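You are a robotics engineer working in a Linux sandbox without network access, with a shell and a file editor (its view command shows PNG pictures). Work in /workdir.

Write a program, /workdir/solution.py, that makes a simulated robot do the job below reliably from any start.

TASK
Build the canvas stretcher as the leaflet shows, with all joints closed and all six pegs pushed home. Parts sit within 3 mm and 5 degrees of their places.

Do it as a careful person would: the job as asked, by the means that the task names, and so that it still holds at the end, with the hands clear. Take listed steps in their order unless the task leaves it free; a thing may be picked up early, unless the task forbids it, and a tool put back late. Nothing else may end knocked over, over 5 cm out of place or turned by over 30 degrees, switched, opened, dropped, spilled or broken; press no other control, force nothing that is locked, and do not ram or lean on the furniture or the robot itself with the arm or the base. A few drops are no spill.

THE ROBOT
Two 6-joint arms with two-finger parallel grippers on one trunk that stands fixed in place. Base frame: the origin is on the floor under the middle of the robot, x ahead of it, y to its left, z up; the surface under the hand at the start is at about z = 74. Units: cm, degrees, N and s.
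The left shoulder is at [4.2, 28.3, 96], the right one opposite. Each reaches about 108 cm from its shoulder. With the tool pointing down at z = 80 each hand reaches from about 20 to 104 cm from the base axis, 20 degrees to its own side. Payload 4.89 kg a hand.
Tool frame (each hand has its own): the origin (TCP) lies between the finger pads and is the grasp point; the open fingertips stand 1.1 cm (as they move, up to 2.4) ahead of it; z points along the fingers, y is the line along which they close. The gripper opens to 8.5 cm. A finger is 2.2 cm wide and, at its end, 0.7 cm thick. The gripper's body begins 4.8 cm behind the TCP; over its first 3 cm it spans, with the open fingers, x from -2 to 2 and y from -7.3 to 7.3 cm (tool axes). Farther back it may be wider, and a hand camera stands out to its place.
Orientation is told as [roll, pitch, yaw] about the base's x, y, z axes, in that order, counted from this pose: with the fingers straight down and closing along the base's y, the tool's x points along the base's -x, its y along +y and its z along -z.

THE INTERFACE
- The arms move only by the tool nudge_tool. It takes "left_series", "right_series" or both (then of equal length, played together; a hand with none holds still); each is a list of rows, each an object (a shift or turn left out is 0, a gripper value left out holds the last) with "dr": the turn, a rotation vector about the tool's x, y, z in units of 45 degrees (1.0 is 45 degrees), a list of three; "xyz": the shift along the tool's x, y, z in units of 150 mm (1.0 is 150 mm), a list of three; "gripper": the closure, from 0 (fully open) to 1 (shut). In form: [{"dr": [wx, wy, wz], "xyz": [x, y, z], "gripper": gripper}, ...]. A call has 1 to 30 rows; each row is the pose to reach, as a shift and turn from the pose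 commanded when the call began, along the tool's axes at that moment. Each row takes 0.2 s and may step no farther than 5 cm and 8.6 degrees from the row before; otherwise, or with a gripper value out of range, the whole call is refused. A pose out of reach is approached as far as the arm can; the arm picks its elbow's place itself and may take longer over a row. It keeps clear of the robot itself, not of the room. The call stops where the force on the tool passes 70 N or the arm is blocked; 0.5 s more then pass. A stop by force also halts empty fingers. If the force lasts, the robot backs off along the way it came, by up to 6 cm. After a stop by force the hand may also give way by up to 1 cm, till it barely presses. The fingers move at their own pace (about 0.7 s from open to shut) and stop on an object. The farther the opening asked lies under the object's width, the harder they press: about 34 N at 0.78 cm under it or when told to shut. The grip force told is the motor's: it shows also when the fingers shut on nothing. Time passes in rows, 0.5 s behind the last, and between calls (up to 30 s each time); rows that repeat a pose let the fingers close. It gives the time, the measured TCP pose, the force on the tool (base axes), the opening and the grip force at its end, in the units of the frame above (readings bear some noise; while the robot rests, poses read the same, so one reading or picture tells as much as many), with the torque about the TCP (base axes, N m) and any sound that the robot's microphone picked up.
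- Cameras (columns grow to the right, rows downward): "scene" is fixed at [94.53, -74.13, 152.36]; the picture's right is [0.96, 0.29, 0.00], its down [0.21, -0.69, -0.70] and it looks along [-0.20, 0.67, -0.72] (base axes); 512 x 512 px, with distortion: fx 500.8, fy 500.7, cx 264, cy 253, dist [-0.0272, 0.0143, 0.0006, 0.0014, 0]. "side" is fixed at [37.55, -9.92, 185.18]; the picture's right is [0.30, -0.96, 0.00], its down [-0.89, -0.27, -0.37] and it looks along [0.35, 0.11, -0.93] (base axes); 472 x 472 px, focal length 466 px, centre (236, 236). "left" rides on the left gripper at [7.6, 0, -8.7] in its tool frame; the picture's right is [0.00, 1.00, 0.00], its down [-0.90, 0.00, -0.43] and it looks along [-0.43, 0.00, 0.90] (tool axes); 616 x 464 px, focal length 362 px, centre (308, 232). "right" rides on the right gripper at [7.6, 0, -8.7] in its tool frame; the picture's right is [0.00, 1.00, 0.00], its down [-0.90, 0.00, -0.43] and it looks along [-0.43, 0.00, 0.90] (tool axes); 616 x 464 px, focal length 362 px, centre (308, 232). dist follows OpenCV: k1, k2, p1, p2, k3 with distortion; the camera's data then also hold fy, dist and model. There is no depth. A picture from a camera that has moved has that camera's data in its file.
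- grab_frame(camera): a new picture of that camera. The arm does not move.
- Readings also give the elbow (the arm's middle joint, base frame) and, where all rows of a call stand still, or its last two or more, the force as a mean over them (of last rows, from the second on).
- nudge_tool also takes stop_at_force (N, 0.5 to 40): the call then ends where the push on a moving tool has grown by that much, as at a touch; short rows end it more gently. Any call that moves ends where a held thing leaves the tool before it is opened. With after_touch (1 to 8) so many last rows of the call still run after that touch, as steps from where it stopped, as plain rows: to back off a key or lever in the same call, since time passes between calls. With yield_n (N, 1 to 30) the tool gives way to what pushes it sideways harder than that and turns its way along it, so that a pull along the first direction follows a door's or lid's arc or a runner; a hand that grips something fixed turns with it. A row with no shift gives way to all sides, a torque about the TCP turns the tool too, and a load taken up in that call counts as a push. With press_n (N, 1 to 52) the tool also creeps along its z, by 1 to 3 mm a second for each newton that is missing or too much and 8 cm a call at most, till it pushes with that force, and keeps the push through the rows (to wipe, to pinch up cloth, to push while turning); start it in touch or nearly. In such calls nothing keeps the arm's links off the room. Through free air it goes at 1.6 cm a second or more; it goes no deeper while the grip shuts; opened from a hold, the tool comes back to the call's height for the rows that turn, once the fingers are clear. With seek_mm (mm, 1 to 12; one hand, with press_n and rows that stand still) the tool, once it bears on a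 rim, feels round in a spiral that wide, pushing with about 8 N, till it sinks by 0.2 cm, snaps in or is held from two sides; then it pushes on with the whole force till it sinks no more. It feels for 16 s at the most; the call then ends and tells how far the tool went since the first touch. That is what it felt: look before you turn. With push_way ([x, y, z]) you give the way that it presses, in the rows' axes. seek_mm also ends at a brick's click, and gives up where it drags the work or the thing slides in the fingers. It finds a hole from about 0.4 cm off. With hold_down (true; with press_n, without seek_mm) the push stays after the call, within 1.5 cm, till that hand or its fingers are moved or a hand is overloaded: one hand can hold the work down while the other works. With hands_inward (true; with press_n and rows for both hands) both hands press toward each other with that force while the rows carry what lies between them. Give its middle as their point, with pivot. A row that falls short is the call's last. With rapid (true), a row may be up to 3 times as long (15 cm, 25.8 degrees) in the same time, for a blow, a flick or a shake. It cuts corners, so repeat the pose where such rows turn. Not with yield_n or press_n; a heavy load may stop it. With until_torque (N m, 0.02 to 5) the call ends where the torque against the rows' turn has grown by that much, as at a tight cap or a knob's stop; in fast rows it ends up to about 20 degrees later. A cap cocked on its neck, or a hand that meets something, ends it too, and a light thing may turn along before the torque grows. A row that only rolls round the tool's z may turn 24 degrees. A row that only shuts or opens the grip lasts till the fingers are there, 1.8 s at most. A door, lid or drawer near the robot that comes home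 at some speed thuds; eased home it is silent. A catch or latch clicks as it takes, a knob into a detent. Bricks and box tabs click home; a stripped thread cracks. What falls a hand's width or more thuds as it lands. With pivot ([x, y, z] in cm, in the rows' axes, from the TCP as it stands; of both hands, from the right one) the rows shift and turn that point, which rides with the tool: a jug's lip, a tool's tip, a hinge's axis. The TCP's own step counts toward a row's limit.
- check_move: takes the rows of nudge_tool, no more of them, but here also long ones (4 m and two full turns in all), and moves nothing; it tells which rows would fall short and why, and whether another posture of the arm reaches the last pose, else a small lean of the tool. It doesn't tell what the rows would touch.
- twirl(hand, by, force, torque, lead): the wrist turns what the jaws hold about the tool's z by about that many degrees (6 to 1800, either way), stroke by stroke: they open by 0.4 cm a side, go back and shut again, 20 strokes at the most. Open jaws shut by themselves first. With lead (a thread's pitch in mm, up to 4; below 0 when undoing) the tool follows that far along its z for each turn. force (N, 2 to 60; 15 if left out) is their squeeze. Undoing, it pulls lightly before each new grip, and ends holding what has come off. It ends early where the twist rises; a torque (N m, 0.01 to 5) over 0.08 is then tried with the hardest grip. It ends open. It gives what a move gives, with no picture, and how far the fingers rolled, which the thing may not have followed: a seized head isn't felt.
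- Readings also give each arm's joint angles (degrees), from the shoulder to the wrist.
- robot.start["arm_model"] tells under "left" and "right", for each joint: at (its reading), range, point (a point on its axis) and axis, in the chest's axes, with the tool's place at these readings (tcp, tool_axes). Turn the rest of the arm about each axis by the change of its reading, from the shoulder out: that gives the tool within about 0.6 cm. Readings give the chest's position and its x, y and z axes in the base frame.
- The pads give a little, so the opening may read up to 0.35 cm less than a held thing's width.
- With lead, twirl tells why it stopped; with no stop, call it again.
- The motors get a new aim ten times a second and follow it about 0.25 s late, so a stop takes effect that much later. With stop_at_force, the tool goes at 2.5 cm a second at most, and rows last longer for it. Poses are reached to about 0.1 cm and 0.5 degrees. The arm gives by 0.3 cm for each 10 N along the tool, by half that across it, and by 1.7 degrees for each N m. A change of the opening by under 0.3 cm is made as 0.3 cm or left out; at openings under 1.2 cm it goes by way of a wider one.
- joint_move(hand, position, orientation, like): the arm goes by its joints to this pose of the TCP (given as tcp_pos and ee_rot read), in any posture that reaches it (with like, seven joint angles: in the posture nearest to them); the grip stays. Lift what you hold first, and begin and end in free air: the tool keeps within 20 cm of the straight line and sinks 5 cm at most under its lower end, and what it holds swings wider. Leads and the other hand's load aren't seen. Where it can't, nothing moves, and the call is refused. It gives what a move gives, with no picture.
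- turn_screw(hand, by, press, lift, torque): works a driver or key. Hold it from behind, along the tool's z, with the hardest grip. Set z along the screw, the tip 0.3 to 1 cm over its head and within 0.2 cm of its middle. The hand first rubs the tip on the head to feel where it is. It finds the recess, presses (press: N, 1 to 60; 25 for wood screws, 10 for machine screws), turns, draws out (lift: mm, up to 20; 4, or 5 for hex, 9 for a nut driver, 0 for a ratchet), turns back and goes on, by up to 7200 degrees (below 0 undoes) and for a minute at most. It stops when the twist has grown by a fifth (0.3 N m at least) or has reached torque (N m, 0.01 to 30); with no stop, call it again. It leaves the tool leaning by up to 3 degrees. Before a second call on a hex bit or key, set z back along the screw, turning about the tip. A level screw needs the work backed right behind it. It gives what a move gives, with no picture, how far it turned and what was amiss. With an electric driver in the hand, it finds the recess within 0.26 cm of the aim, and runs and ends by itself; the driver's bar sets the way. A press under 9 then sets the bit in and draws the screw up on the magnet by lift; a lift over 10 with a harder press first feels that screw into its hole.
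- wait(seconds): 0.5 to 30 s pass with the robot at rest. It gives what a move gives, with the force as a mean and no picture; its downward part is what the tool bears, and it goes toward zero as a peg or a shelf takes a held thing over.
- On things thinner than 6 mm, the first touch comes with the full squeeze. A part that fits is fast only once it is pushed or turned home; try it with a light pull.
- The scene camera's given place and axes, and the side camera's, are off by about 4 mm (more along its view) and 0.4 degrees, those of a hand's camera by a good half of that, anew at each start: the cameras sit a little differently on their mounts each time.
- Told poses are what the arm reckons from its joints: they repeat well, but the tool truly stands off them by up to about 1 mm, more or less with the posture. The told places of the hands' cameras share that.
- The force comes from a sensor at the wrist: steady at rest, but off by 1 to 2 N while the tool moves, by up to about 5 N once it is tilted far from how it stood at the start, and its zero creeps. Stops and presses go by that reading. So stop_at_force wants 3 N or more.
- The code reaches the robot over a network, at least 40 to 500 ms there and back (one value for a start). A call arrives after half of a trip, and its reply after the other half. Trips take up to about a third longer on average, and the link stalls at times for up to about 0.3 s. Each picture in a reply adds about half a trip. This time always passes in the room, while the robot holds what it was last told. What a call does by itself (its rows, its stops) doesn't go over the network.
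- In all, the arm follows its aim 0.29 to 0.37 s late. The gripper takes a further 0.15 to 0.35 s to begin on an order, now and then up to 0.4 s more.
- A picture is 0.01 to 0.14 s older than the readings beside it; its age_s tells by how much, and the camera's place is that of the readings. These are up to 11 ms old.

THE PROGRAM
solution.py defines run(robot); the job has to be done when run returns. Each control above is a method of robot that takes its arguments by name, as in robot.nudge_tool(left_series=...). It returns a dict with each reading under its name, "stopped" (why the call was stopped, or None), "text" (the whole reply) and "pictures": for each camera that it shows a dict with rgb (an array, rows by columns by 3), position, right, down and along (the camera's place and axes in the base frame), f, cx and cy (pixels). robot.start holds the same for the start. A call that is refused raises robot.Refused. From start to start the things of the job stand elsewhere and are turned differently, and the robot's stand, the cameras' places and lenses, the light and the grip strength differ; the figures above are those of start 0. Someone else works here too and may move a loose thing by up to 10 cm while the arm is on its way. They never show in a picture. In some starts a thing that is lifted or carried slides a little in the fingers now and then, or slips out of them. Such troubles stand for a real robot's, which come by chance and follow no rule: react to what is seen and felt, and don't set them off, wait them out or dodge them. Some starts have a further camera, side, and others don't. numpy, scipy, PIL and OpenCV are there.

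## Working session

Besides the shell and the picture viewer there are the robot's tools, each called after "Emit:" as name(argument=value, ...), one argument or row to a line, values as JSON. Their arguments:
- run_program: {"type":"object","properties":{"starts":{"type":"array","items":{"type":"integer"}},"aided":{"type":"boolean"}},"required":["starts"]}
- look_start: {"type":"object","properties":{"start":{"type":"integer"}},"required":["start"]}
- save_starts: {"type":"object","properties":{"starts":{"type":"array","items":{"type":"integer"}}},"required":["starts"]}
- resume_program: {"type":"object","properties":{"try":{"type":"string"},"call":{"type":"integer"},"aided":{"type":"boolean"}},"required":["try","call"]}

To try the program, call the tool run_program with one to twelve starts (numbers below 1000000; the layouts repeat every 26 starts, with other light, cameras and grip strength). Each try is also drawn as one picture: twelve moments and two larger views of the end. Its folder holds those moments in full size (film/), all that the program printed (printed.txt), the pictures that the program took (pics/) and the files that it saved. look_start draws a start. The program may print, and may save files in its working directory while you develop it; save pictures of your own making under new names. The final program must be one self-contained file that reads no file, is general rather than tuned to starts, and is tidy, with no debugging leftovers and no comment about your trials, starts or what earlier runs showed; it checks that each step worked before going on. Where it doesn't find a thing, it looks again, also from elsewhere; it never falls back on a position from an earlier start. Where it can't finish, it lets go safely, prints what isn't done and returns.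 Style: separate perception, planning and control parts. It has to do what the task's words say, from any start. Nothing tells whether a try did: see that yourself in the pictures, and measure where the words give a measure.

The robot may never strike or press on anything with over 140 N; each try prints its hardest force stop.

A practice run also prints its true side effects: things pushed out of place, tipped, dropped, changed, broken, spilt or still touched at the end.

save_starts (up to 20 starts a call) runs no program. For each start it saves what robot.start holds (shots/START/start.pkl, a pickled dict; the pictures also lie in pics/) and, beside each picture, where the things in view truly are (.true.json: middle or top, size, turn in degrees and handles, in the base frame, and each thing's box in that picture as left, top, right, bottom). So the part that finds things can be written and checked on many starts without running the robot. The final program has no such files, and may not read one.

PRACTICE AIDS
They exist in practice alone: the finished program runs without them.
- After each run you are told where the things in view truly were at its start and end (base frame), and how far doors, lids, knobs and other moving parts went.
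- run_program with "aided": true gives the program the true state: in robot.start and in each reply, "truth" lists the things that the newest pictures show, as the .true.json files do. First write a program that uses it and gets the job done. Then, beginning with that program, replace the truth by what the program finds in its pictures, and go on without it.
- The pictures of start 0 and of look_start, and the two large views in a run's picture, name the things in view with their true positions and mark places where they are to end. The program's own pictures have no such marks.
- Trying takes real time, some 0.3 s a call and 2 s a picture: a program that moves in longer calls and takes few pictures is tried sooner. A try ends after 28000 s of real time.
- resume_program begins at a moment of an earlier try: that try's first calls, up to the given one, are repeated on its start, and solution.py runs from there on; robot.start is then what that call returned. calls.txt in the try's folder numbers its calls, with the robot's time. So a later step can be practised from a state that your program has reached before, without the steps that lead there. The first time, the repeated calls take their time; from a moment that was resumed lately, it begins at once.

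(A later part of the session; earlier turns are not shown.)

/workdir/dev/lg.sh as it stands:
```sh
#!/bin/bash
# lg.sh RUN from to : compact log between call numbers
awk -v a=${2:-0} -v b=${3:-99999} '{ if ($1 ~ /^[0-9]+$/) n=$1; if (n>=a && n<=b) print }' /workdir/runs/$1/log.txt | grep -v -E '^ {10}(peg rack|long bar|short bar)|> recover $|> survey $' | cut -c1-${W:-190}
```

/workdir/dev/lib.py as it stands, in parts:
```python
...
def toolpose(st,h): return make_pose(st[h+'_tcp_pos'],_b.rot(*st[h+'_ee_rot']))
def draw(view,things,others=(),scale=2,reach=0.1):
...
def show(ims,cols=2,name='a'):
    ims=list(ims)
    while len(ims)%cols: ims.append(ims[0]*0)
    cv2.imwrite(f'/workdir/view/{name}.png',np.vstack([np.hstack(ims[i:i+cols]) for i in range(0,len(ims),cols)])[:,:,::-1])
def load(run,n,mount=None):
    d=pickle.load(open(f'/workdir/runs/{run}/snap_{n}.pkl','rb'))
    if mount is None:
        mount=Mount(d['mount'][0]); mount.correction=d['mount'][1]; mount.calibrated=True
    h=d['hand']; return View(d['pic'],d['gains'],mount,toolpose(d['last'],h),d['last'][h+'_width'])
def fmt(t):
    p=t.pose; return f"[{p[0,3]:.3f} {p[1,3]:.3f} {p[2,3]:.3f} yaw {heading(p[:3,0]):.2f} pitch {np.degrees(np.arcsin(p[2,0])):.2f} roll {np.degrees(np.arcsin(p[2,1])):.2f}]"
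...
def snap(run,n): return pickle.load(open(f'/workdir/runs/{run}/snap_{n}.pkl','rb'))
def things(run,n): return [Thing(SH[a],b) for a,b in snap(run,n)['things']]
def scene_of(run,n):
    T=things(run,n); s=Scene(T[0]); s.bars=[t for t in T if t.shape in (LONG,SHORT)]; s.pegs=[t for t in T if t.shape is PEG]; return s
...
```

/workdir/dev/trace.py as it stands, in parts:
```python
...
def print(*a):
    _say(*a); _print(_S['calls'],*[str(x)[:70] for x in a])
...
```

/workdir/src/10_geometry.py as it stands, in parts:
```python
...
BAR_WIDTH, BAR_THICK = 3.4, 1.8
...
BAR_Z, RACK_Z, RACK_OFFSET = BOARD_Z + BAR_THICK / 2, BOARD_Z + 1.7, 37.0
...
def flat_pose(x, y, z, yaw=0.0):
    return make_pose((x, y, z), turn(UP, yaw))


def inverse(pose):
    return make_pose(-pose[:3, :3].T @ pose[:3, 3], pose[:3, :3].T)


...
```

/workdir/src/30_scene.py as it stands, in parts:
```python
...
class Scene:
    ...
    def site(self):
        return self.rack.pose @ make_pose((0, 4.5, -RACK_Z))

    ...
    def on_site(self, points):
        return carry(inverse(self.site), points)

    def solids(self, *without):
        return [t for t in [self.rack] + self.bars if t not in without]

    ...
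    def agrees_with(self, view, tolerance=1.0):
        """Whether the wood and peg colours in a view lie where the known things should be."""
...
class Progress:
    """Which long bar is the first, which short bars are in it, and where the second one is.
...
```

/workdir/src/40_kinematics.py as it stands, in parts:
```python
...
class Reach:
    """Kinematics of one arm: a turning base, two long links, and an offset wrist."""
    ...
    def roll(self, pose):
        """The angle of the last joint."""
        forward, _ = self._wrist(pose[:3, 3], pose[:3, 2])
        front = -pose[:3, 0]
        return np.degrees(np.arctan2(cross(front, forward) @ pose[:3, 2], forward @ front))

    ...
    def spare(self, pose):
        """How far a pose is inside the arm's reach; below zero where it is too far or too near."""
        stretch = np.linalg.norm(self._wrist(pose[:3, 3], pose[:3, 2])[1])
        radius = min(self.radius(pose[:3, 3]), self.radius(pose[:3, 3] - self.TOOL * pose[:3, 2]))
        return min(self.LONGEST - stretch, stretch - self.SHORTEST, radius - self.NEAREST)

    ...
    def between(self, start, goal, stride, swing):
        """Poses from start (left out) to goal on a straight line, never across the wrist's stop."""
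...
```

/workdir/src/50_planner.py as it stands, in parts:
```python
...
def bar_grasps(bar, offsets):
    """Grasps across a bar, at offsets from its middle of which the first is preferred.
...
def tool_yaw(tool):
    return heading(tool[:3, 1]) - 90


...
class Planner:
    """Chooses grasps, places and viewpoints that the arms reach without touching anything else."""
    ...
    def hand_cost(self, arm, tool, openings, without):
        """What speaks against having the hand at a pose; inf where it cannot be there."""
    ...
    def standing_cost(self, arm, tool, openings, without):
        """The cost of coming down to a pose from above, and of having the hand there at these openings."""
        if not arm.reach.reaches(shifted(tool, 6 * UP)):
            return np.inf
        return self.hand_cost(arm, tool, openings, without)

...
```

```bash
cd /workdir; W=210 dev/lg.sh 036_start140 255 340; echo; W=210 dev/lg.sh 036_start140 470 545; echo ==141;  W=210 dev/lg.sh 036_start141 385 460; echo ==151; W=210 dev/lg.sh 036_start151 55 125
```

```text
 259 < join_short #53 A [-6.73 1.80 75.80 yaw -0.02] rack [32.55 -79.27 76.60 yaw -45.02] gaps {1: -0.051}
 259 > seat_first [32.25 -70.05 75.80 yaw -45.04][36.96 -74.86 75.80 yaw -45.02]
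 261   < inspect #54 right long bar [32.24 -70.12 75.80 yaw -45.08] 
 270   < take #55 right w 3.4 open 5.4 cost 4.9 at [ 25.88 -63.76  77.46] yaw -45 lean 0 F [ 0.6  0.5 -1.3]
 280   < review #57 A [-0.00 4.69 75.80 yaw 0.24] rack [32.59 -79.17 76.60 yaw -45.15] gaps {1: 0.043}
 280 > seat_first [39.10 -72.69 75.80 yaw -44.91][37.01 -74.78 75.80 yaw -45.15]
 282   < inspect #58 right long bar [39.12 -72.69 75.80 yaw -45.08] 
 295   < take #59 right w 3.4 open 5.4 cost 5.1 at [ 30.99 -64.56  77.46] yaw -45 lean 0 F [ 0.   0.4 -0.6]
 303 Looking again: things are not where they were
 303 > recover w 8.52 
 325 < survey #71 
          [ 25.  -72.   76.3]/0 [ 36.2 -90.4  76.3]/0 [ 42.5 -89.7  76.3]/0 [ 21.5 -70.9  76.3]/0 [ 21.5 -75.6  76.3]/0 [ 38.8 -93.3  76.3]/0
 325 > park short bar[55.72 -74.74 75.80 yaw 45.36]
 327   < inspect #72 right short bar [55.76 -74.72 75.80 yaw 45.24] 
 339   < take #72 right w 3.4 open 5.4 cost 1.0 at [ 55.77 -74.71  77.44] yaw -135 lean 0 F [ 0.4  0.7 -1.2]

 474   < take #96 right w 3.4 open 5.4 cost 4.9 at [ 26.05 -63.76  77.49] yaw -45 lean 0 F [ 0.2  0.6 -0.2]
 484   < review #98 A [-0.10 4.60 75.80 yaw -0.14] rack [32.60 -79.15 76.60 yaw -45.23] gaps {1: 0.007}
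 484 > seat_first [38.99 -72.66 75.80 yaw -45.37][37.02 -74.76 75.80 yaw -45.23]
 486   < inspect #99 right long bar [39.01 -72.72 75.80 yaw -45.49] 
 499   < take #100 right w 3.4 open 5.4 cost 5.1 at [ 31.01 -64.45  77.5 ] yaw -46 lean 0 F [ 0.5  0.4 -2. ]
 507 Looking again: things are not where they were
 507 > recover w 8.52 
 529 < survey #112 
          [ 25.  -72.   76.3]/0 [ 36.2 -90.4  76.3]/0 [ 42.5 -89.8  76.3]/0 [ 21.5 -70.9  76.3]/0 [ 38.9 -93.3  76.3]/0 [ 21.4 -75.7  76.3]/0
 529 > close_gap 1 2.89
 529   > join_short 1
 536     < take #113 right w 3.4 open 5.4 cost 1.4 at [ 51.79 -78.81  77.5 ] yaw 45 lean 0 F [ 0.6  0.4 -1.6]
 543   < join_short #114 A [-0.09 1.76 75.80 yaw -0.09] rack [32.58 -79.23 76.60 yaw -45.13] gaps {1: -0.008}
 543 > bring short bar[88.85 -35.79 75.80 yaw 41.28]
 545   < inspect #115 right short bar [88.87 -35.72 75.80 yaw 41.29] 
==141
 391 < join_short #73 A [-0.03 1.74 75.80 yaw -0.02] rack [78.99 -37.97 76.60 yaw -0.04] gaps {1: 0.043, 0: 0.021}
 391 > bring short bar[81.00 32.09 75.80 yaw 102.34]
 394   < inspect #74 left short bar [81.06 32.17 75.80 yaw 102.30] 
 406   < take #74 left w 3.41 open 5.4 cost 1.0 at [80.97 32.08 77.53] yaw -78 lean 0 F [ 0.   0.  -0.7]
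 410   · left {'stop_at_force': 10}  dF [0.9 0.6 2.6] miss [0.018 0.008 0.06 ] w 3.41 
 412   < put_down #74 [70.01 -7.47 75.80 yaw 89.96]
 412 > bring short bar[70.03 -7.47 75.80 yaw 90.00]
 416   < inspect #75 right short bar [69.92 -7.36 75.80 yaw 89.72] 
 419   · right {'stop_at_force': 8} stopped in row 8 (righ dF [ 0.4 -0.8  0.5] miss [ 0.026 -0.021  1.2  ] w 5.4 
 419 Looking again: the fingers met something on their way to a short bar
 419 > recover w 5.4 
 444 < survey #85 
          [ 66.4 -39.2  76.3]/0 [ 93.4 -38.3  76.3]/0 [ 89.4 -43.1  76.3]/0 [ 68.6 -43.1  76.3]/0 [ 93.3 -43.1  76.3]/0 [ 64.5 -43.2  76.3]/0
 444 > bring short bar[67.56 -12.79 75.80 yaw 89.74]
 446   < inspect #86 right short bar [67.58 -12.84 75.80 yaw 89.66] 
 458   < take #86 right w 3.41 open 5.4 cost 1.0 at [ 67.61 -12.83  77.5 ] yaw 90 lean 1 F [-0.4 -0.9 -0.4]
==151
  58   < calibrate #27 left True [-0.259 -0.078 -0.704  0.107 -0.339  0.019] [83.69 36.00 75.80 yaw 92.28]
  58 < survey #27 
          [ 85.8 -14.9  76.3]/0 [ 70.4 -10.9  76.3]/0 [ 72.3 -15.1  76.3]/0 [ 75.4 -17.7  76.3]/0 [ 69.6 -20.   76.3]/0 [ 72.  -41.8  76.3]/180
  58 > stand_peg peg[[ 85.8  -14.91  76.3 ] axis [0. 0. 1.]]
  63   < inspect #29 right peg [[ 85.77 -14.91  76.3 ] axis [-0.  0.  1.]] 
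  71   < take #29 right w 1.39 open 3.0 cost 0.3 at [ 85.85 -14.92  79.16] yaw -30 lean 0 F [ 0.1  0.3 -0.1]
  74   held peg #30 tip moved [ 0.061 -0.004  0.005] axis [ 0. -0.  0.]
  83   < stand #31 [94.42 -43.26 74.90 yaw -15.00] F [ 0.5 -0.1 -0.5]
  83 > stand_peg peg[[ 70.44 -10.87  76.3 ] axis [0. 0. 1.]]
  87 Looking again: things are not where they were
  87 > recover w 8.47 
 111 < survey #43 
          [ 72.3 -15.1  76.3]/0 [ 70.4 -10.9  76.3]/0 [ 75.3 -17.7  76.3]/0 [ 69.5 -20.   76.3]/0 [ 94.4 -43.3  76.3]/0 [ 72.  -41.8  76.3]/180
 111 > stand_peg peg[[ 72.32 -15.12  76.3 ] axis [0. 0. 1.]]
 115   < inspect #45 right peg [[ 72.4  -15.11  76.3 ] axis [-0. -0.  1.]] 
 123   < take #45 right w 1.39 open 3.0 cost 0.2 at [ 72.41 -15.07  79.15] yaw -15 lean 0 F [ 0.1  0.4 -0.1]
```

```bash
cd /workdir; W=250 dev/lg.sh 036_start145 470 560; echo ==149; W=250 dev/lg.sh 036_start149 545 640;  echo ==134; W=200 dev/lg.sh 036_start134 125 300
```

```text
 474   < put_down #88 [78.99 -11.53 75.80 yaw 0.16]
 474 > join_second 
 479   < review #90 A [0.06 1.75 75.80 yaw 0.10] rack [78.97 -43.04 76.60 yaw 0.01] gaps {-1: -0.06, 0: -0.028, 1: 0.13} tips [0.04, -0.03, -0.23] B [[-0.03, -0.03, -0.03], [4.62, 4.62, 4.62]]
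 479   > swing_short 1 0.232
 487     < take #90 right w 3.41 open 5.4 cost 1.0 at [ 92.11 -20.84  77.54] yaw -89 lean 0 F [ 0.9  0.5 -0.2]
 488     · right {'stop_at_force': 8}  dF [ 0.3 -1.6  2.1] miss [-0.     0.046  0.07 ] w 3.41 
 490 > join_second 
 495   < review #92 A [0.02 1.75 75.80 yaw 0.25] rack [78.96 -43.05 76.60 yaw 0.01] gaps {-1: -0.037, 0: -0.043, 1: 0.108} tips [0.12, 0.04, 0.04] B [[0.05, 0.05, 0.05], [4.62, 4.58, 4.54]]
 503   < take #92 right w 3.41 open 5.4 cost 3.6 at [ 82.97 -11.58  77.63] yaw -0 lean 0 F [-0.2  0.   2.7]
 508   < line_up #95 [-0.017 -0.073  0.     0.     0.     0.166]
 509   · right {'stop_at_force': 5} stopped in row 21 (rig dF [ 0.4 -1.  -2.4] miss [-0.016  0.314  0.03 ] w 3.41 
 511 Looking again: the second long bar did not go onto the tenons
 511 > recover w 5.45 
 536 < survey #105 
          [ 93.4 -48.7  76.3]/0 [ 68.5 -43.7  76.3]/0 [ 68.5 -48.5  76.3]/0 [ 64.4 -48.6  76.3]/0 [ 79.  -49.5  76.3]/0 [ 64.3 -43.8  76.3]/0
 536 > join_second 
 540   < review #107 A [0.02 1.74 75.80 yaw 0.30] rack [78.97 -43.03 76.60 yaw -0.09] gaps {1: 0.143, -1: -0.022, 0: -0.03} tips [0.07, 0.04, 0.06] B [[0.04, 0.04, 0.04], [2.48, 2.51, 2.54]]
 548   < take #107 right w 3.41 open 5.4 cost 3.6 at [ 82.97 -13.69  77.47] yaw 0 lean 0 F [ 0.4 -0.2 -0.1]
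 550   · right {'stop_at_force': 6}  dF [0.4 5.  1.2] miss [-0.01   0.163 -0.   ] w 3.41 
 557   < review #109 A [0.02 1.72 75.80 yaw 0.07] rack [78.98 -43.05 76.60 yaw -0.06] gaps {1: -0.024, -1: 0.003, 0: -0.011} tips [-0.09, -0.11, -0.12] B [[-0.1, -0.1, -0.1], [-0.01, -0.02, -0.03]] lean -0.124
 557 > set_peg [ 79.007 -36.829  76.7  ]
==149
 552     < take #105 right w 3.4 open 5.4 cost 1.0 at [ 75.48 -16.13  77.5 ] yaw -89 lean 0 F [ 0.  -0.1  1.5]
 555 > join_second 
 560   < review #107 A [0.04 1.82 75.80 yaw 0.65] rack [88.97 -38.07 76.60 yaw 0.01] gaps {0: -0.04, 1: -0.072, -1: -0.001} tips [-0.01, -0.0, -0.01] B [[0.05, 0.05, 0.05], [4.59, 4.51, 4.43]]
 572 Looking again: the grip on a long bar failed
 572 > recover w 2.2 
 597 < survey #117 
          [ 99.4 -38.7  76.3]/0 [ 78.6 -38.6  76.3]/0 [ 99.4 -43.5  76.3]/0 [ 74.4 -38.6  76.3]/0 [ 75.  -42.3  76.3]/0 [ 78.6 -43.5  76.3]/0
 597 > bring long bar[91.73 2.82 75.80 yaw 3.01]
 599   < inspect #118 right long bar [91.73 2.75 75.80 yaw 2.91] 
 603   < take #118 right w 3.4 open 5.4 cost 3.4 at [86.63  2.5  77.63] yaw 3 lean 15 F [0.8 0.  1.2]
 608   < put_down #118 [88.74 -6.56 75.80 yaw 0.56]
 608 > join_second 
 613   < review #120 A [0.03 1.81 75.80 yaw 0.61] rack [88.99 -38.08 76.60 yaw -0.01] gaps {0: -0.023, 1: -0.033, -1: 0.024} tips [0.01, 0.01, 0.03] B [[0.02, 0.02, 0.02], [4.57, 4.52, 4.47]]
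 622   < take #120 right w 3.4 open 5.4 cost 4.9 at [93.26 -6.62 77.66] yaw 0 lean 15 F [0.9 0.5 0.6]
 625   < line_up #122 [-0.005  0.006  0.     0.     0.     0.041]
 628   · right {'stop_at_force': 6}  dF [ 0.7  5.2 -0.3] miss [ 0.004  0.178 -0.01 ] w 3.4 
 635   < review #124 A [0.04 1.72 75.80 yaw 0.06] rack [88.97 -38.06 76.60 yaw -0.03] gaps {0: -0.009, 1: -0.021, -1: 0.003} tips [-0.18, -0.22, -0.23] B [[-0.2, -0.2, -0.2], [-0.01, -0.02, -0.03]] lean -0.204
 635 > set_peg [ 89.012 -31.837  76.7  ]
 639   < inspect #126 right peg [[ 99.37 -38.46  76.4 ] axis [-0.03 -0.01  1.  ]] 
==134
 128   · right {'stop_at_force': 4}  dF [-0.1 -0.4  2.9] miss [ 0.03  -0.021  0.148] w 1.35 
 131   < stand #39 [69.57 -38.35 74.90 yaw -15.00] F [ 0.7  0.3 -0.6]
 131 > stand_peg peg[[ 87.45 -49.03  74.7 ] axis [-0.5   0.87  0.  ]]
 135   < inspect #41 right peg [[ 87.44 -49.03  74.7 ] axis [-0.49  0.87 -0.  ]] 
 141   < take #41 right w 1.35 open 3.0 cost 2.8 at [ 86.51 -47.25  76.68] yaw -241 lean 45 F [0.1 1.5 1.1]
 144   held peg #42 tip moved [-0.079  0.015  0.072] axis [-0.  0.  0.]
 145   · right {'stop_at_force': 6} stopped in row 10 (rig dF [-0.9 -0.1  0.9] miss [-0.002 -0.031 -0.047] w 0.27 
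 145 Looking again: the right hand lost what it held
 145 > recover w 0.27 
 170 < survey #52 
          [ 74.8 -41.2  76.3]/0 [105.1 -32.8  74.7]/90 [ 94.3 -43.5  76.3]/0 [ 69.5 -38.6  76.3]/0 [ 94.3 -51.5  74.7]/90 [ 69.5 -43.4  76.3]/0
 170 > stand_peg peg[[105.1  -32.79  74.7 ] axis [-0.5  -0.87  0.  ]]
 174   < inspect #54 right peg [[105.09 -32.83  74.7 ] axis [-0.49 -0.87 -0.  ]] 
 181   < take #54 right w 1.4 open 3.0 cost 6.4 at [103.98 -34.78  76.54] yaw -119 lean 50 F [ 0.6  1.8 -2.4]
 184   held peg #55 tip moved [-0.082  0.025  0.07 ] axis [-0.  0.  0.]
 193   < stand #56 [98.33 -38.40 74.90 yaw 15.00] F [0.  0.4 1. ]
 193 > stand_peg peg[[ 94.31 -51.45  74.7 ] axis [-0.17  0.98  0.  ]]
 198   < inspect #58 right peg [[ 94.3  -51.45  74.7 ] axis [ 0.01  1.   -0.  ]] 
 210   < take #58 right w 1.35 open 3.0 cost 0.9 at [ 94.28 -49.47  76.63] yaw 89 lean 45 F [-0.4  0.4  1.8]
 213   held peg #59 tip moved [-0.125 -0.019  0.094] axis [ 0. -0. -0.]
 222   < stand #60 [87.42 -44.07 74.90 yaw 180.00] F [ 0.6  1.3 -2.6]
 222 > park long bar[82.27 -2.48 75.80 yaw 119.04]
 225   < inspect #61 right long bar [82.26 -2.51 75.80 yaw 119.02] 
 229   < take #61 right w 3.35 open 5.4 cost 1.0 at [82.27 -2.53 77.52] yaw -241 lean 0 F [0.7 1.  1.2]
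 234   < put_down #61 [84.04 2.44 75.80 yaw 179.85]
 234 > seat_first [83.97 -25.05 75.80 yaw -0.16][77.30 -31.82 75.80 yaw -0.15]
 234   > bring long bar[83.97 -25.05 75.80 yaw -0.16]
 237     < inspect #62 right long bar [83.94 -25.13 75.80 yaw -0.19] 
 246     < take #62 right w 3.4 open 5.4 cost 1.9 at [ 80.95 -25.05  77.55] yaw 0 lean 0 F [-0.3  0.5  3.3]
 247     · right {} stopped in row 5 (righ dF [ 0.1  0.1 -3.5] miss [ 0.01  -0.01  -0.068] w 2.24 
 247 Looking again: the right hand lost what it held
 247 > recover w 2.24 
 271 < survey #72 
          [ 74.8 -41.1  76.3]/0 [ 94.3 -43.5  76.3]/0 [ 98.3 -38.5  76.3]/0 [ 69.5 -43.5  76.3]/0 [ 87.4 -44.1  76.3]/0 [ 69.5 -38.6  76.3]/0
 271 > seat_first [83.97 -25.03 75.80 yaw 0.17][77.32 -31.81 75.80 yaw -0.09]
 271   > bring long bar[83.97 -25.03 75.80 yaw 0.17]
 273     < inspect #73 right long bar [83.92 -25.08 75.80 yaw 0.09] 
 278     < take #73 right w 3.4 open 5.4 cost 1.9 at [ 80.93 -25.13  77.45] yaw 0 lean 0 F [0.3 0.6 0.7]
 283     < put_down #73 [77.32 -28.81 75.80 yaw -0.09]
 283 > seat_first [77.33 -28.85 75.80 yaw -0.40][77.32 -31.81 75.80 yaw -0.09]
 286   < inspect #74 right long bar [77.37 -28.82 75.80 yaw -0.35] 
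 292   < take #75 right w 3.4 open 5.4 cost 2.8 at [ 73.36 -28.8   77.42] yaw -0 lean 0 F [-0.1  0.1  0.7]
 298   < review #76 A [-6.66 1.78 75.80 yaw -0.27] rack [83.97 -38.09 76.60 yaw -0.08] gaps {}
 298 > bring short bar[68.93 21.41 75.80 yaw 89.16]
 300   < inspect #77 right short bar [68.86 21.41 75.80 yaw 88.90] 
```

```bash
cd /workdir/dev; cat > /tmp/s.py <<'E'
from lib import *
run='036_start140'
sc=scene_of(run,55); st=Progress(sc); pl=Planner(sc)
d=snap(run,55)
class A: pass
arm=A(); arm.reach=Reach(np.array([4.2,-28.3,96.0]),-1); arm.pose=toolpose(d['last'],'right')
bar=st.first; bar.pose=st.frame
seat=sc.site@flat_pose(0,BAR_WIDTH/2+0.03,BAR_Z)
print(sc.on_site(bar.middle),[sc.on_site(p.middle).round(1) for p in sc.pegs])
for off in (-9,-11.5,-13,11.5,13):
    for g in list(bar_grasps(bar,(off,))):
        if abs(g.tool[2,2])<0.99 or g.cost>2.5: continue
        tool=seat@inverse(g.held)
        print(off,round(tool_yaw(g.tool)),g.opening,round(g.cost,1),pl.standing_cost(arm,g.tool,(g.opening,g.width),[bar]),pl.standing_cost(arm,tool,(g.opening,g.width),[bar]),max(pl.hand_cost(arm,p,(g.width,),[bar]) for p in arm.reach.between(g.tool,tool,1.5,10)), arm.reach.spare(g.tool).round(1), round(arm.reach.roll(g.tool)))
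E
PYTHONPATH=.:$PYTHONPATH python /tmp/s.py; cat ../src/40_kinematics.py
```

```text
[-6.69   1.742 75.8  ] [array([-10.4,  -9.8,  76.3]), array([10.4, -9.8, 76.3]), array([14.4, -4.7, 76.3]), array([14.4, -9.8, 76.3]), array([-10.4,  -4.8,  76.3]), array([-13.8,  -6.5,  76.3])]
-9 -45 5.4 1.0 0.0 inf inf 13.1 32
-9 -45 4.4 2.2 0.0 inf inf 13.1 32
-9 -45 5.4 2.4 0.0 inf inf 13.1 32
-9 -225 5.4 1.0 0.25729710595200006 inf inf 13.1 -148
-9 -225 4.4 2.2 0.25729710595200006 inf inf 13.1 -148
-9 -225 5.4 2.4 0.2572970290119467 inf inf 13.1 -148
-11.5 -45 5.4 1.0 0.0 0.0 0.0 10.6 34
-11.5 -45 4.4 2.2 0.0 0.0 0.0 10.6 34
-11.5 -45 5.4 2.4 0.0 0.0 0.0 10.6 34
-11.5 -225 5.4 1.0 0.18837079487283953 0.35352808069586106 0.35352808069586106 10.6 -146
-11.5 -225 4.4 2.2 0.18837079487283953 0.35352808069586106 0.35352808069586106 10.6 -146
-11.5 -225 5.4 2.4 0.18837071106426606 0.35352808069586106 0.35352808069586106 10.6 -146
-13 -45 5.4 1.0 0.0 0.0 0.0 9.2 36
-13 -45 4.4 2.2 0.0 0.0 0.0 9.2 36
-13 -45 5.4 2.4 0.0 0.0 0.0 9.2 36
-13 -225 5.4 1.0 0.14267154121455122 0.32021959064188366 0.32021959064188366 9.2 -144
-13 -225 4.4 2.2 0.14267154121455122 0.32021959064188366 0.32021959064188366 9.2 -144
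-13 -225 5.4 2.4 0.14267145275553428 0.32021959064188366 0.32021959064188366 9.2 -144
11.5 -45 5.4 1.0 inf 0.0 inf 30.7 22
11.5 -45 4.4 2.2 inf 0.0 inf 30.7 22
11.5 -45 5.4 2.4 inf 0.0 inf 30.6 22
11.5 -225 5.4 1.0 inf 0.6827856199327869 inf 30.7 -158
11.5 -225 4.4 2.2 inf 0.6827856199327869 inf 30.7 -158
11.5 -225 5.4 2.4 inf 0.6827856199327869 inf 30.6 -158
13 -45 5.4 1.0 inf 0.0 inf 29.2 21
13 -45 4.4 2.2 inf 0.0 inf 29.2 21
13 -45 5.4 2.4 inf 0.0 inf 29.1 21
13 -225 5.4 1.0 inf 0.6967720239805175 inf 29.2 -159
13 -225 4.4 2.2 inf 0.6967720239805175 inf 29.2 -159
13 -225 5.4 2.4 inf 0.6967720239805175 inf 29.1 -159


# ======================================================================================
# Planning: what the arms reach
# ======================================================================================

class Reach:
    """Kinematics of one arm: a turning base, two long links, and an offset wrist."""

    UPPER, FORE, SIDE, WRIST, TOOL = 42.5, 39.2, 13.4, 10.0, 24.2
    LONGEST, SHORTEST, NEAREST, MAX_ROLL = 81.2, 16.0, 28.5, 170.0

    def __init__(self, base, side):
        self.base, self.side = np.array(base, float), side

    def _wrist(self, place, fingers):
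        """The forward axis of the wrist, and the way from the base to the forearm's end."""
        wrist = place - self.TOOL * fingers - self.base
        radius = max(np.hypot(wrist[0], wrist[1]), self.SIDE + 1)
        across = level(heading(wrist) + self.side * np.degrees(np.arcsin(self.SIDE / radius)) + 90)
        forward = unit(cross(fingers, across))
        return forward, wrist - self.WRIST * forward + self.side * self.SIDE * across

    def roll(self, pose):
        """The angle of the last joint."""
        forward, _ = self._wrist(pose[:3, 3], pose[:3, 2])
        front = -pose[:3, 0]
        return np.degrees(np.arctan2(cross(front, forward) @ pose[:3, 2], forward @ front))

    def with_roll(self, place, fingers, roll):
        """The tool pose at a place, with the fingers' direction and the last joint's angle."""
        forward, _ = self._wrist(place, fingers)
        x = -turn(fingers, -roll) @ forward
        return make_pose(place, np.c_[x, cross(fingers, x), fingers])

    def radius(self, place):
        return np.hypot(*(place - self.base)[:2])

    def spare(self, pose):
        """How far a pose is inside the arm's reach; below zero where it is too far or too near."""
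        stretch = np.linalg.norm(self._wrist(pose[:3, 3], pose[:3, 2])[1])
        radius = min(self.radius(pose[:3, 3]), self.radius(pose[:3, 3] - self.TOOL * pose[:3, 2]))
        return min(self.LONGEST - stretch, stretch - self.SHORTEST, radius - self.NEAREST)

    def reaches(self, *poses):
        return all(self.spare(p) >= 0 and abs(self.roll(p)) <= self.MAX_ROLL for p in poses)

    def between(self, start, goal, stride, swing):
        """Poses from start (left out) to goal on a straight line, never across the wrist's stop."""
        rolls = self.roll(start), self.roll(goal)
        distance, _ = difference(start, goal)
        lean = np.degrees(np.arccos(np.clip(start[:3, 2] @ goal[:3, 2], -1, 1)))
        count = int(max(1, np.ceil(distance / stride), np.ceil((abs(rolls[1] - rolls[0]) + lean) / swing)))
        while True:
            poses = [self.with_roll(self._round_base(start[:3, 3] * (1 - t) + goal[:3, 3] * t),
                                    unit(start[:3, 2] * (1 - t) + goal[:3, 2] * t),
                                    rolls[0] * (1 - t) + rolls[1] * t)
                     for t in np.arange(1, count) / count] + [goal]
            steps = np.array([difference(a, b) for a, b in zip([start] + poses, poses)])
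            if np.all(steps <= (stride + 0.1, swing)) or count > 500:
                return poses
            count += 1 + count // 5

    def _round_base(self, place):
        return place + max(0.0, self.NEAREST - 1 - self.radius(place)) * level(heading(place - self.base))


def tool_pose(place, yaw, tilt=0.0):
    """Fingers down at a yaw, then tilted about the closing line; above zero lifts the camera."""
    return make_pose(place, turn(UP, yaw) @ turn((0, 1, 0), tilt) @ TOOL_DOWN)
```

```bash
cd /workdir; W=200 dev/lg.sh 036_start142 245 300; echo ...; W=200 dev/lg.sh 036_start142 410 470; echo ...;  W=200 dev/lg.sh 036_start142 665 745; echo ==145; W=200 dev/lg.sh 036_start145 385 440; echo ...; W=200 dev/lg.sh 036_start145 720 800; echo == 149; W=200 dev/lg.sh 036_start149 180 240
```

```text
 249   < review #53 A [-6.70 1.80 75.80 yaw -0.06] rack [84.16 -43.05 76.60 yaw -0.12] gaps {}
 249 > bring short bar[87.57 8.70 75.80 yaw 88.54]
 251   < inspect #54 right short bar [87.41 8.74 75.80 yaw 88.60] 
 263   < take #54 right w 3.39 open 4.4 cost 4.5 at [87.43  7.58 77.67] yaw 88 lean 30 F [-0.2 -0.9  0.6]
 265   · right {} stopped in row 12 (rig dF [ 0.4 -0.1  0.7] miss [-0.357  4.179 -0.048] w 2.22 
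 265 Looking again: the right hand lost what it held
 265 > recover w 2.22 
 290 < survey #64 
          [ 98.5 -43.2  76.3]/0 [ 69.6 -43.   76.3]/0 [ 94.5 -48.3  76.3]/0 [ 73.6 -43.2  76.3]/0 [ 73.6 -48.1  76.3]/0 [ 69.7 -49.1  76.3]/0
 290 > bring short bar[89.91 -12.04 75.80 yaw 89.67]
 292   < inspect #65 right short bar [89.86 -12.07 75.80 yaw 89.70] 
 297   < take #65 right w 3.39 open 5.4 cost 1.0 at [ 89.86 -12.05  77.51] yaw 90 lean 0 F [ 1.2 -1.3  1.2]
...
 412   < put_down #79 [72.31 17.75 75.80 yaw 89.75]
 412 > bring short bar[72.25 17.73 75.80 yaw 89.60]
 417   < inspect #80 right short bar [72.47 17.74 75.80 yaw 89.54] 
 421   < take #80 right w 3.39 open 5.4 cost 1.0 at [72.47 17.74 77.55] yaw 89 lean 0 F [ 1.5 -1.3  1.7]
 422   · right {} stopped in row 5 (righ dF [-0.1  0.1 -0.8] miss [0.016 0.015 0.02 ] w 2.18 
 422 Looking again: the right hand lost what it held
 422 > recover w 2.18 
 447 < survey #90 
          [ 98.6 -43.2  76.3]/0 [ 94.5 -48.3  76.3]/0 [ 73.7 -43.2  76.3]/0 [ 69.7 -43.   76.3]/0 [ 73.6 -48.1  76.3]/0 [ 69.8 -49.1  76.3]/0
 447 > bring short bar[72.60 17.69 75.80 yaw 90.47]
 449   < inspect #91 right short bar [72.79 17.71 75.80 yaw 90.26] 
 453   < take #91 right w 3.39 open 5.4 cost 1.0 at [72.81 17.74 77.5 ] yaw -270 lean 0 F [ 1.6 -1.4  0.8]
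 462   < put_down #91 [70.71 -21.74 75.80 yaw 89.76]
 462 > join_short -1
...
 669   < inspect #120 right peg [[ 69.75 -43.09  76.3 ] axis [-0.  0.  1.]] 
 678   < take #120 right w 1.4 open 3.0 cost 0.0 at [ 69.81 -43.01  79.16] yaw -75 lean 0 F [ 1.9 -1.8  1.4]
 679   · right {} stopped in row 4 (righ dF [ 0.1  0.7 -1. ] miss [-0.03  -0.03   0.022] w 0.2 
 679 Looking again: the right hand lost what it held
 679 > recover w 0.2 
 703 < survey #130 
          [ 69.6 -43.   76.3]/0 [ 73.6 -48.2  76.3]/0 [ 97.3 -36.9  76.5]/0 [ 69.7 -49.1  76.3]/0 [ 70.6 -36.7  76.5]/0 [ 84.  -36.8  76.5]/0
 703 > set_peg [ 84.178 -16.132  76.7  ]
 707   < inspect #132 right peg [[ 69.76 -43.06  76.3 ] axis [-0.  0.  1.]] 
 715   < take #132 right w 1.4 open 3.0 cost 0.0 at [ 69.74 -43.09  79.17] yaw -30 lean 0 F [ 2.2 -0.5  0.8]
 718   held peg #133 tip moved [0.012 0.001 0.003] axis [0. 0. 0.]
 726 > press_peg ('second', 0)
 733   · right {'stop_at_force': 5} stopped in row 18 (rig dF [0.4 0.  0.8] miss [-0.006 -0.032  0.64 ] w 0.0 
 733   > press 48 at [ 84.12 -16.16  80.27]
 734     · right {'press_n': 48}  dF [-13.6  -3.4  47.6] miss [ 0.01  0.05 -0.06] w 0.0 
 734   < press #133 [ 84.13 -16.11  80.21] F [-11.9  -5.   48.9]
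 735 > set_peg [ 70.827 -15.987  76.7  ]
 740   < inspect #135 right peg [[ 73.76 -48.21  76.3 ] axis [-0.  0.  1.]] 
 744   < take #135 right w 1.4 open 3.0 cost 0.3 at [ 73.77 -48.2   79.18] yaw -135 lean 0 F [ 1.7 -2.1  0.7]
==145
 389 < join_short #71 A [0.06 1.76 75.80 yaw 0.20] rack [78.97 -43.05 76.60 yaw -0.05] gaps {0: -0.009, 1: 0.14}
 389 > bring short bar[70.58 30.37 75.80 yaw 62.90]
 391   < inspect #72 right short bar [70.62 30.27 75.80 yaw 63.01] 
 398   < take #72 right w 3.41 open 5.4 cost 2.0 at [70.3  29.73 77.68] yaw 63 lean 15 F [ 1.2 -0.5 -0.1]
 399   · right {} stopped in row 5 (righ dF [-1.   0.  -1.9] miss [0.04  0.01  0.011] w 2.21 
 399 Looking again: the right hand lost what it held
 399 > recover w 2.21 
 423 < survey #82 
          [ 68.5 -43.7  76.3]/0 [ 93.4 -48.6  76.3]/0 [ 68.5 -48.6  76.3]/0 [ 64.4 -48.6  76.3]/0 [ 79.  -49.5  76.3]/0 [ 64.4 -43.8  76.3]/0
 423 > bring short bar[70.46 30.42 75.80 yaw 62.07]
 425   < inspect #83 right short bar [70.47 30.30 75.80 yaw 62.10] 
 431   < take #83 right w 3.41 open 5.4 cost 2.0 at [70.2  29.76 77.74] yaw 62 lean 15 F [ 0.5 -0.9 -0.7]
 437   < put_down #83 [65.66 -21.93 75.80 yaw 90.16]
 437 > join_short -1
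...
 722   < inspect #126 right peg [[ 64.53 -43.41  76.3 ] axis [ 0. -0.  1.]] 
 734   < take #126 right w 1.39 open 3.0 cost 0.0 at [ 64.56 -43.45  79.21] yaw -0 lean 0 F [-0.3  0.9 -1.1]
 736   · right {} stopped in row 12 (rig dF [-0.2 -0.8  0. ] miss [-8.291 -7.966  0.084] w 0.19 
 736 Looking again: the right hand lost what it held
 736 > recover w 0.19 
 760 < survey #136 
          [ 79.  -16.2  76.5]/0 [ 65.7 -16.2  76.5]/0 [ 79.8 -28.5  78.1]/0 [ 92.5 -37.   76.5]/0 [ 65.7 -37.   76.5]/0 [ 79.1 -37.   76.5]/0
 760 > stand_peg peg[[ 79.77 -28.48  78.1 ] axis [0. 0. 1.]]
 764   < inspect #138 right peg [[ 79.8  -28.38  78.1 ] axis [-0. -0.  1.]] 
 776   < take #138 right w 1.39 open 3.0 cost 0.0 at [ 79.78 -28.45  80.94] yaw -30 lean 0 F [-0.3  0.4 -0.7]
 779   held peg #139 tip moved [0.03  0.005 0.003] axis [ 0. -0.  0.]
 788   < stand #140 [89.39 -48.38 74.90 yaw -15.00] F [ 0.6  0.6 -0.9]
 788 > set_peg [ 92.36  -16.191  76.701]
 792   < inspect #142 right peg [[ 89.36 -48.39  76.3 ] axis [0. 0. 1.]] 
== 149
 180   < inspect #48 right long bar [88.73 -0.63 75.80 yaw 147.78] 
 192   < take #48 right w 3.4 open 5.4 cost 2.4 at [88.26 -0.31 77.74] yaw -32 lean 15 F [0.6 0.6 0.5]
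 193   · right {} stopped in row 5 (righ dF [-0.6 -0.3 -0.7] miss [-0.01   0.01   0.012] w 2.24 
 193 Looking again: the right hand lost what it held
 193 > recover w 2.24 
 217 < survey #58 
          [ 99.5 -38.7  76.3]/0 [ 78.6 -38.6  76.3]/0 [ 99.5 -43.5  76.3]/0 [ 75.  -42.3  76.3]/0 [ 78.6 -43.6  76.3]/0 [ 74.6 -38.5  76.3]/0
 217 > park long bar[88.78 -0.66 75.80 yaw 148.20]
 219   < inspect #59 right long bar [88.78 -0.66 75.80 yaw 148.13] 
 223   < take #59 right w 3.4 open 5.4 cost 2.0 at [88.27 -0.38 77.75] yaw -32 lean 15 F [-0.2  0.   0.5]
 232   < put_down #59 [88.95 2.41 75.80 yaw 180.00]
 232 > seat_first [88.98 -25.09 75.80 yaw 0.02][82.30 -31.86 75.80 yaw -0.00]
 232   > bring long bar[88.98 -25.09 75.80 yaw 0.02]
 235     < inspect #60 right long bar [89.02 -25.10 75.80 yaw 0.03] 
```

```bash
cd /workdir/dev; cat > /tmp/s.py <<'E'
from lib import *
run='036_start151'
for n in (32,33):
    sc=scene_of(run,n); v=load(run,n); print(n,sc.agrees_with(v))
sc=scene_of(run,34)
show([draw(load(run,n),sc.pegs,sc.solids(),1) for n in (32,33)])
print([p.middle for p in sc.pegs])
E
PYTHONPATH=.:$PYTHONPATH python /tmp/s.py
```

```text
32 False
33 False
[array([ 94.398, -43.264,  76.3  ]), array([ 70.463, -10.893,  76.3  ]), array([ 72.333, -15.094,  76.3  ]), array([ 75.353, -17.715,  76.3  ]), array([ 69.551, -19.999,  76.3  ]), array([ 72.006, -41.753,  76.3  ])]
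```

View /workdir/view/a.png

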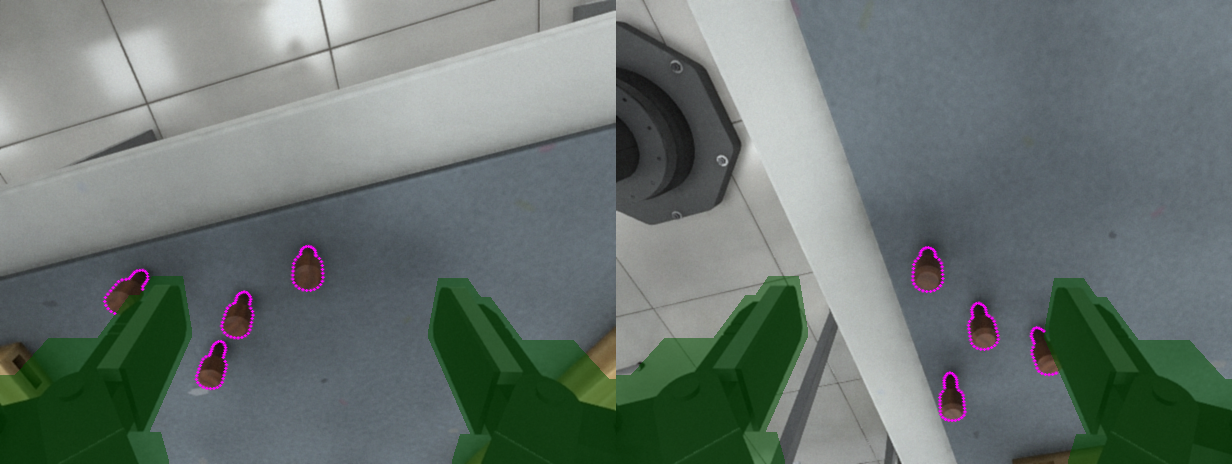

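```bash
cd /workdir/dev; cat > /tmp/s.py <<'E'
from lib import *
run='036_start151'
ims=[]
for n in (32,33):
    sc=scene_of(run,n); v=load(run,n)
    im=draw(v,sc.things(),(),1)
    brown = ndimage.binary_opening(v.brown, np.ones((4, 4)))
    im[brown]=(255,0,0); im[v.wood&(v.open>0)]=(255,255,0)
    ims.append(im)
    print([ (t.shape.name,fmt(t)) for t in sc.bars])
show(ims)
E
PYTHONPATH=.:$PYTHONPATH python /tmp/s.py
```

```text
[('long bar', '[84.020 -24.992 75.800 yaw -0.07 pitch 0.00 roll 0.00]'), ('long bar', '[88.281 -0.001 75.800 yaw 138.87 pitch 0.00 roll 0.00]'), ('short bar', '[83.696 35.998 75.800 yaw 92.28 pitch -0.00 roll -0.00]'), ('short bar', '[76.992 26.290 75.800 yaw 88.76 pitch 0.00 roll 0.00]'), ('short bar', '[93.990 29.004 75.800 yaw 90.01 pitch -0.00 roll -0.00]')]
[('long bar', '[84.020 -24.992 75.800 yaw -0.07 pitch 0.00 roll 0.00]'), ('long bar', '[88.281 -0.001 75.800 yaw 138.87 pitch 0.00 roll 0.00]'), ('short bar', '[83.696 35.998 75.800 yaw 92.28 pitch -0.00 roll -0.00]'), ('short bar', '[76.992 26.290 75.800 yaw 88.76 pitch 0.00 roll 0.00]'), ('short bar', '[93.990 29.004 75.800 yaw 90.01 pitch -0.00 roll -0.00]')]
```

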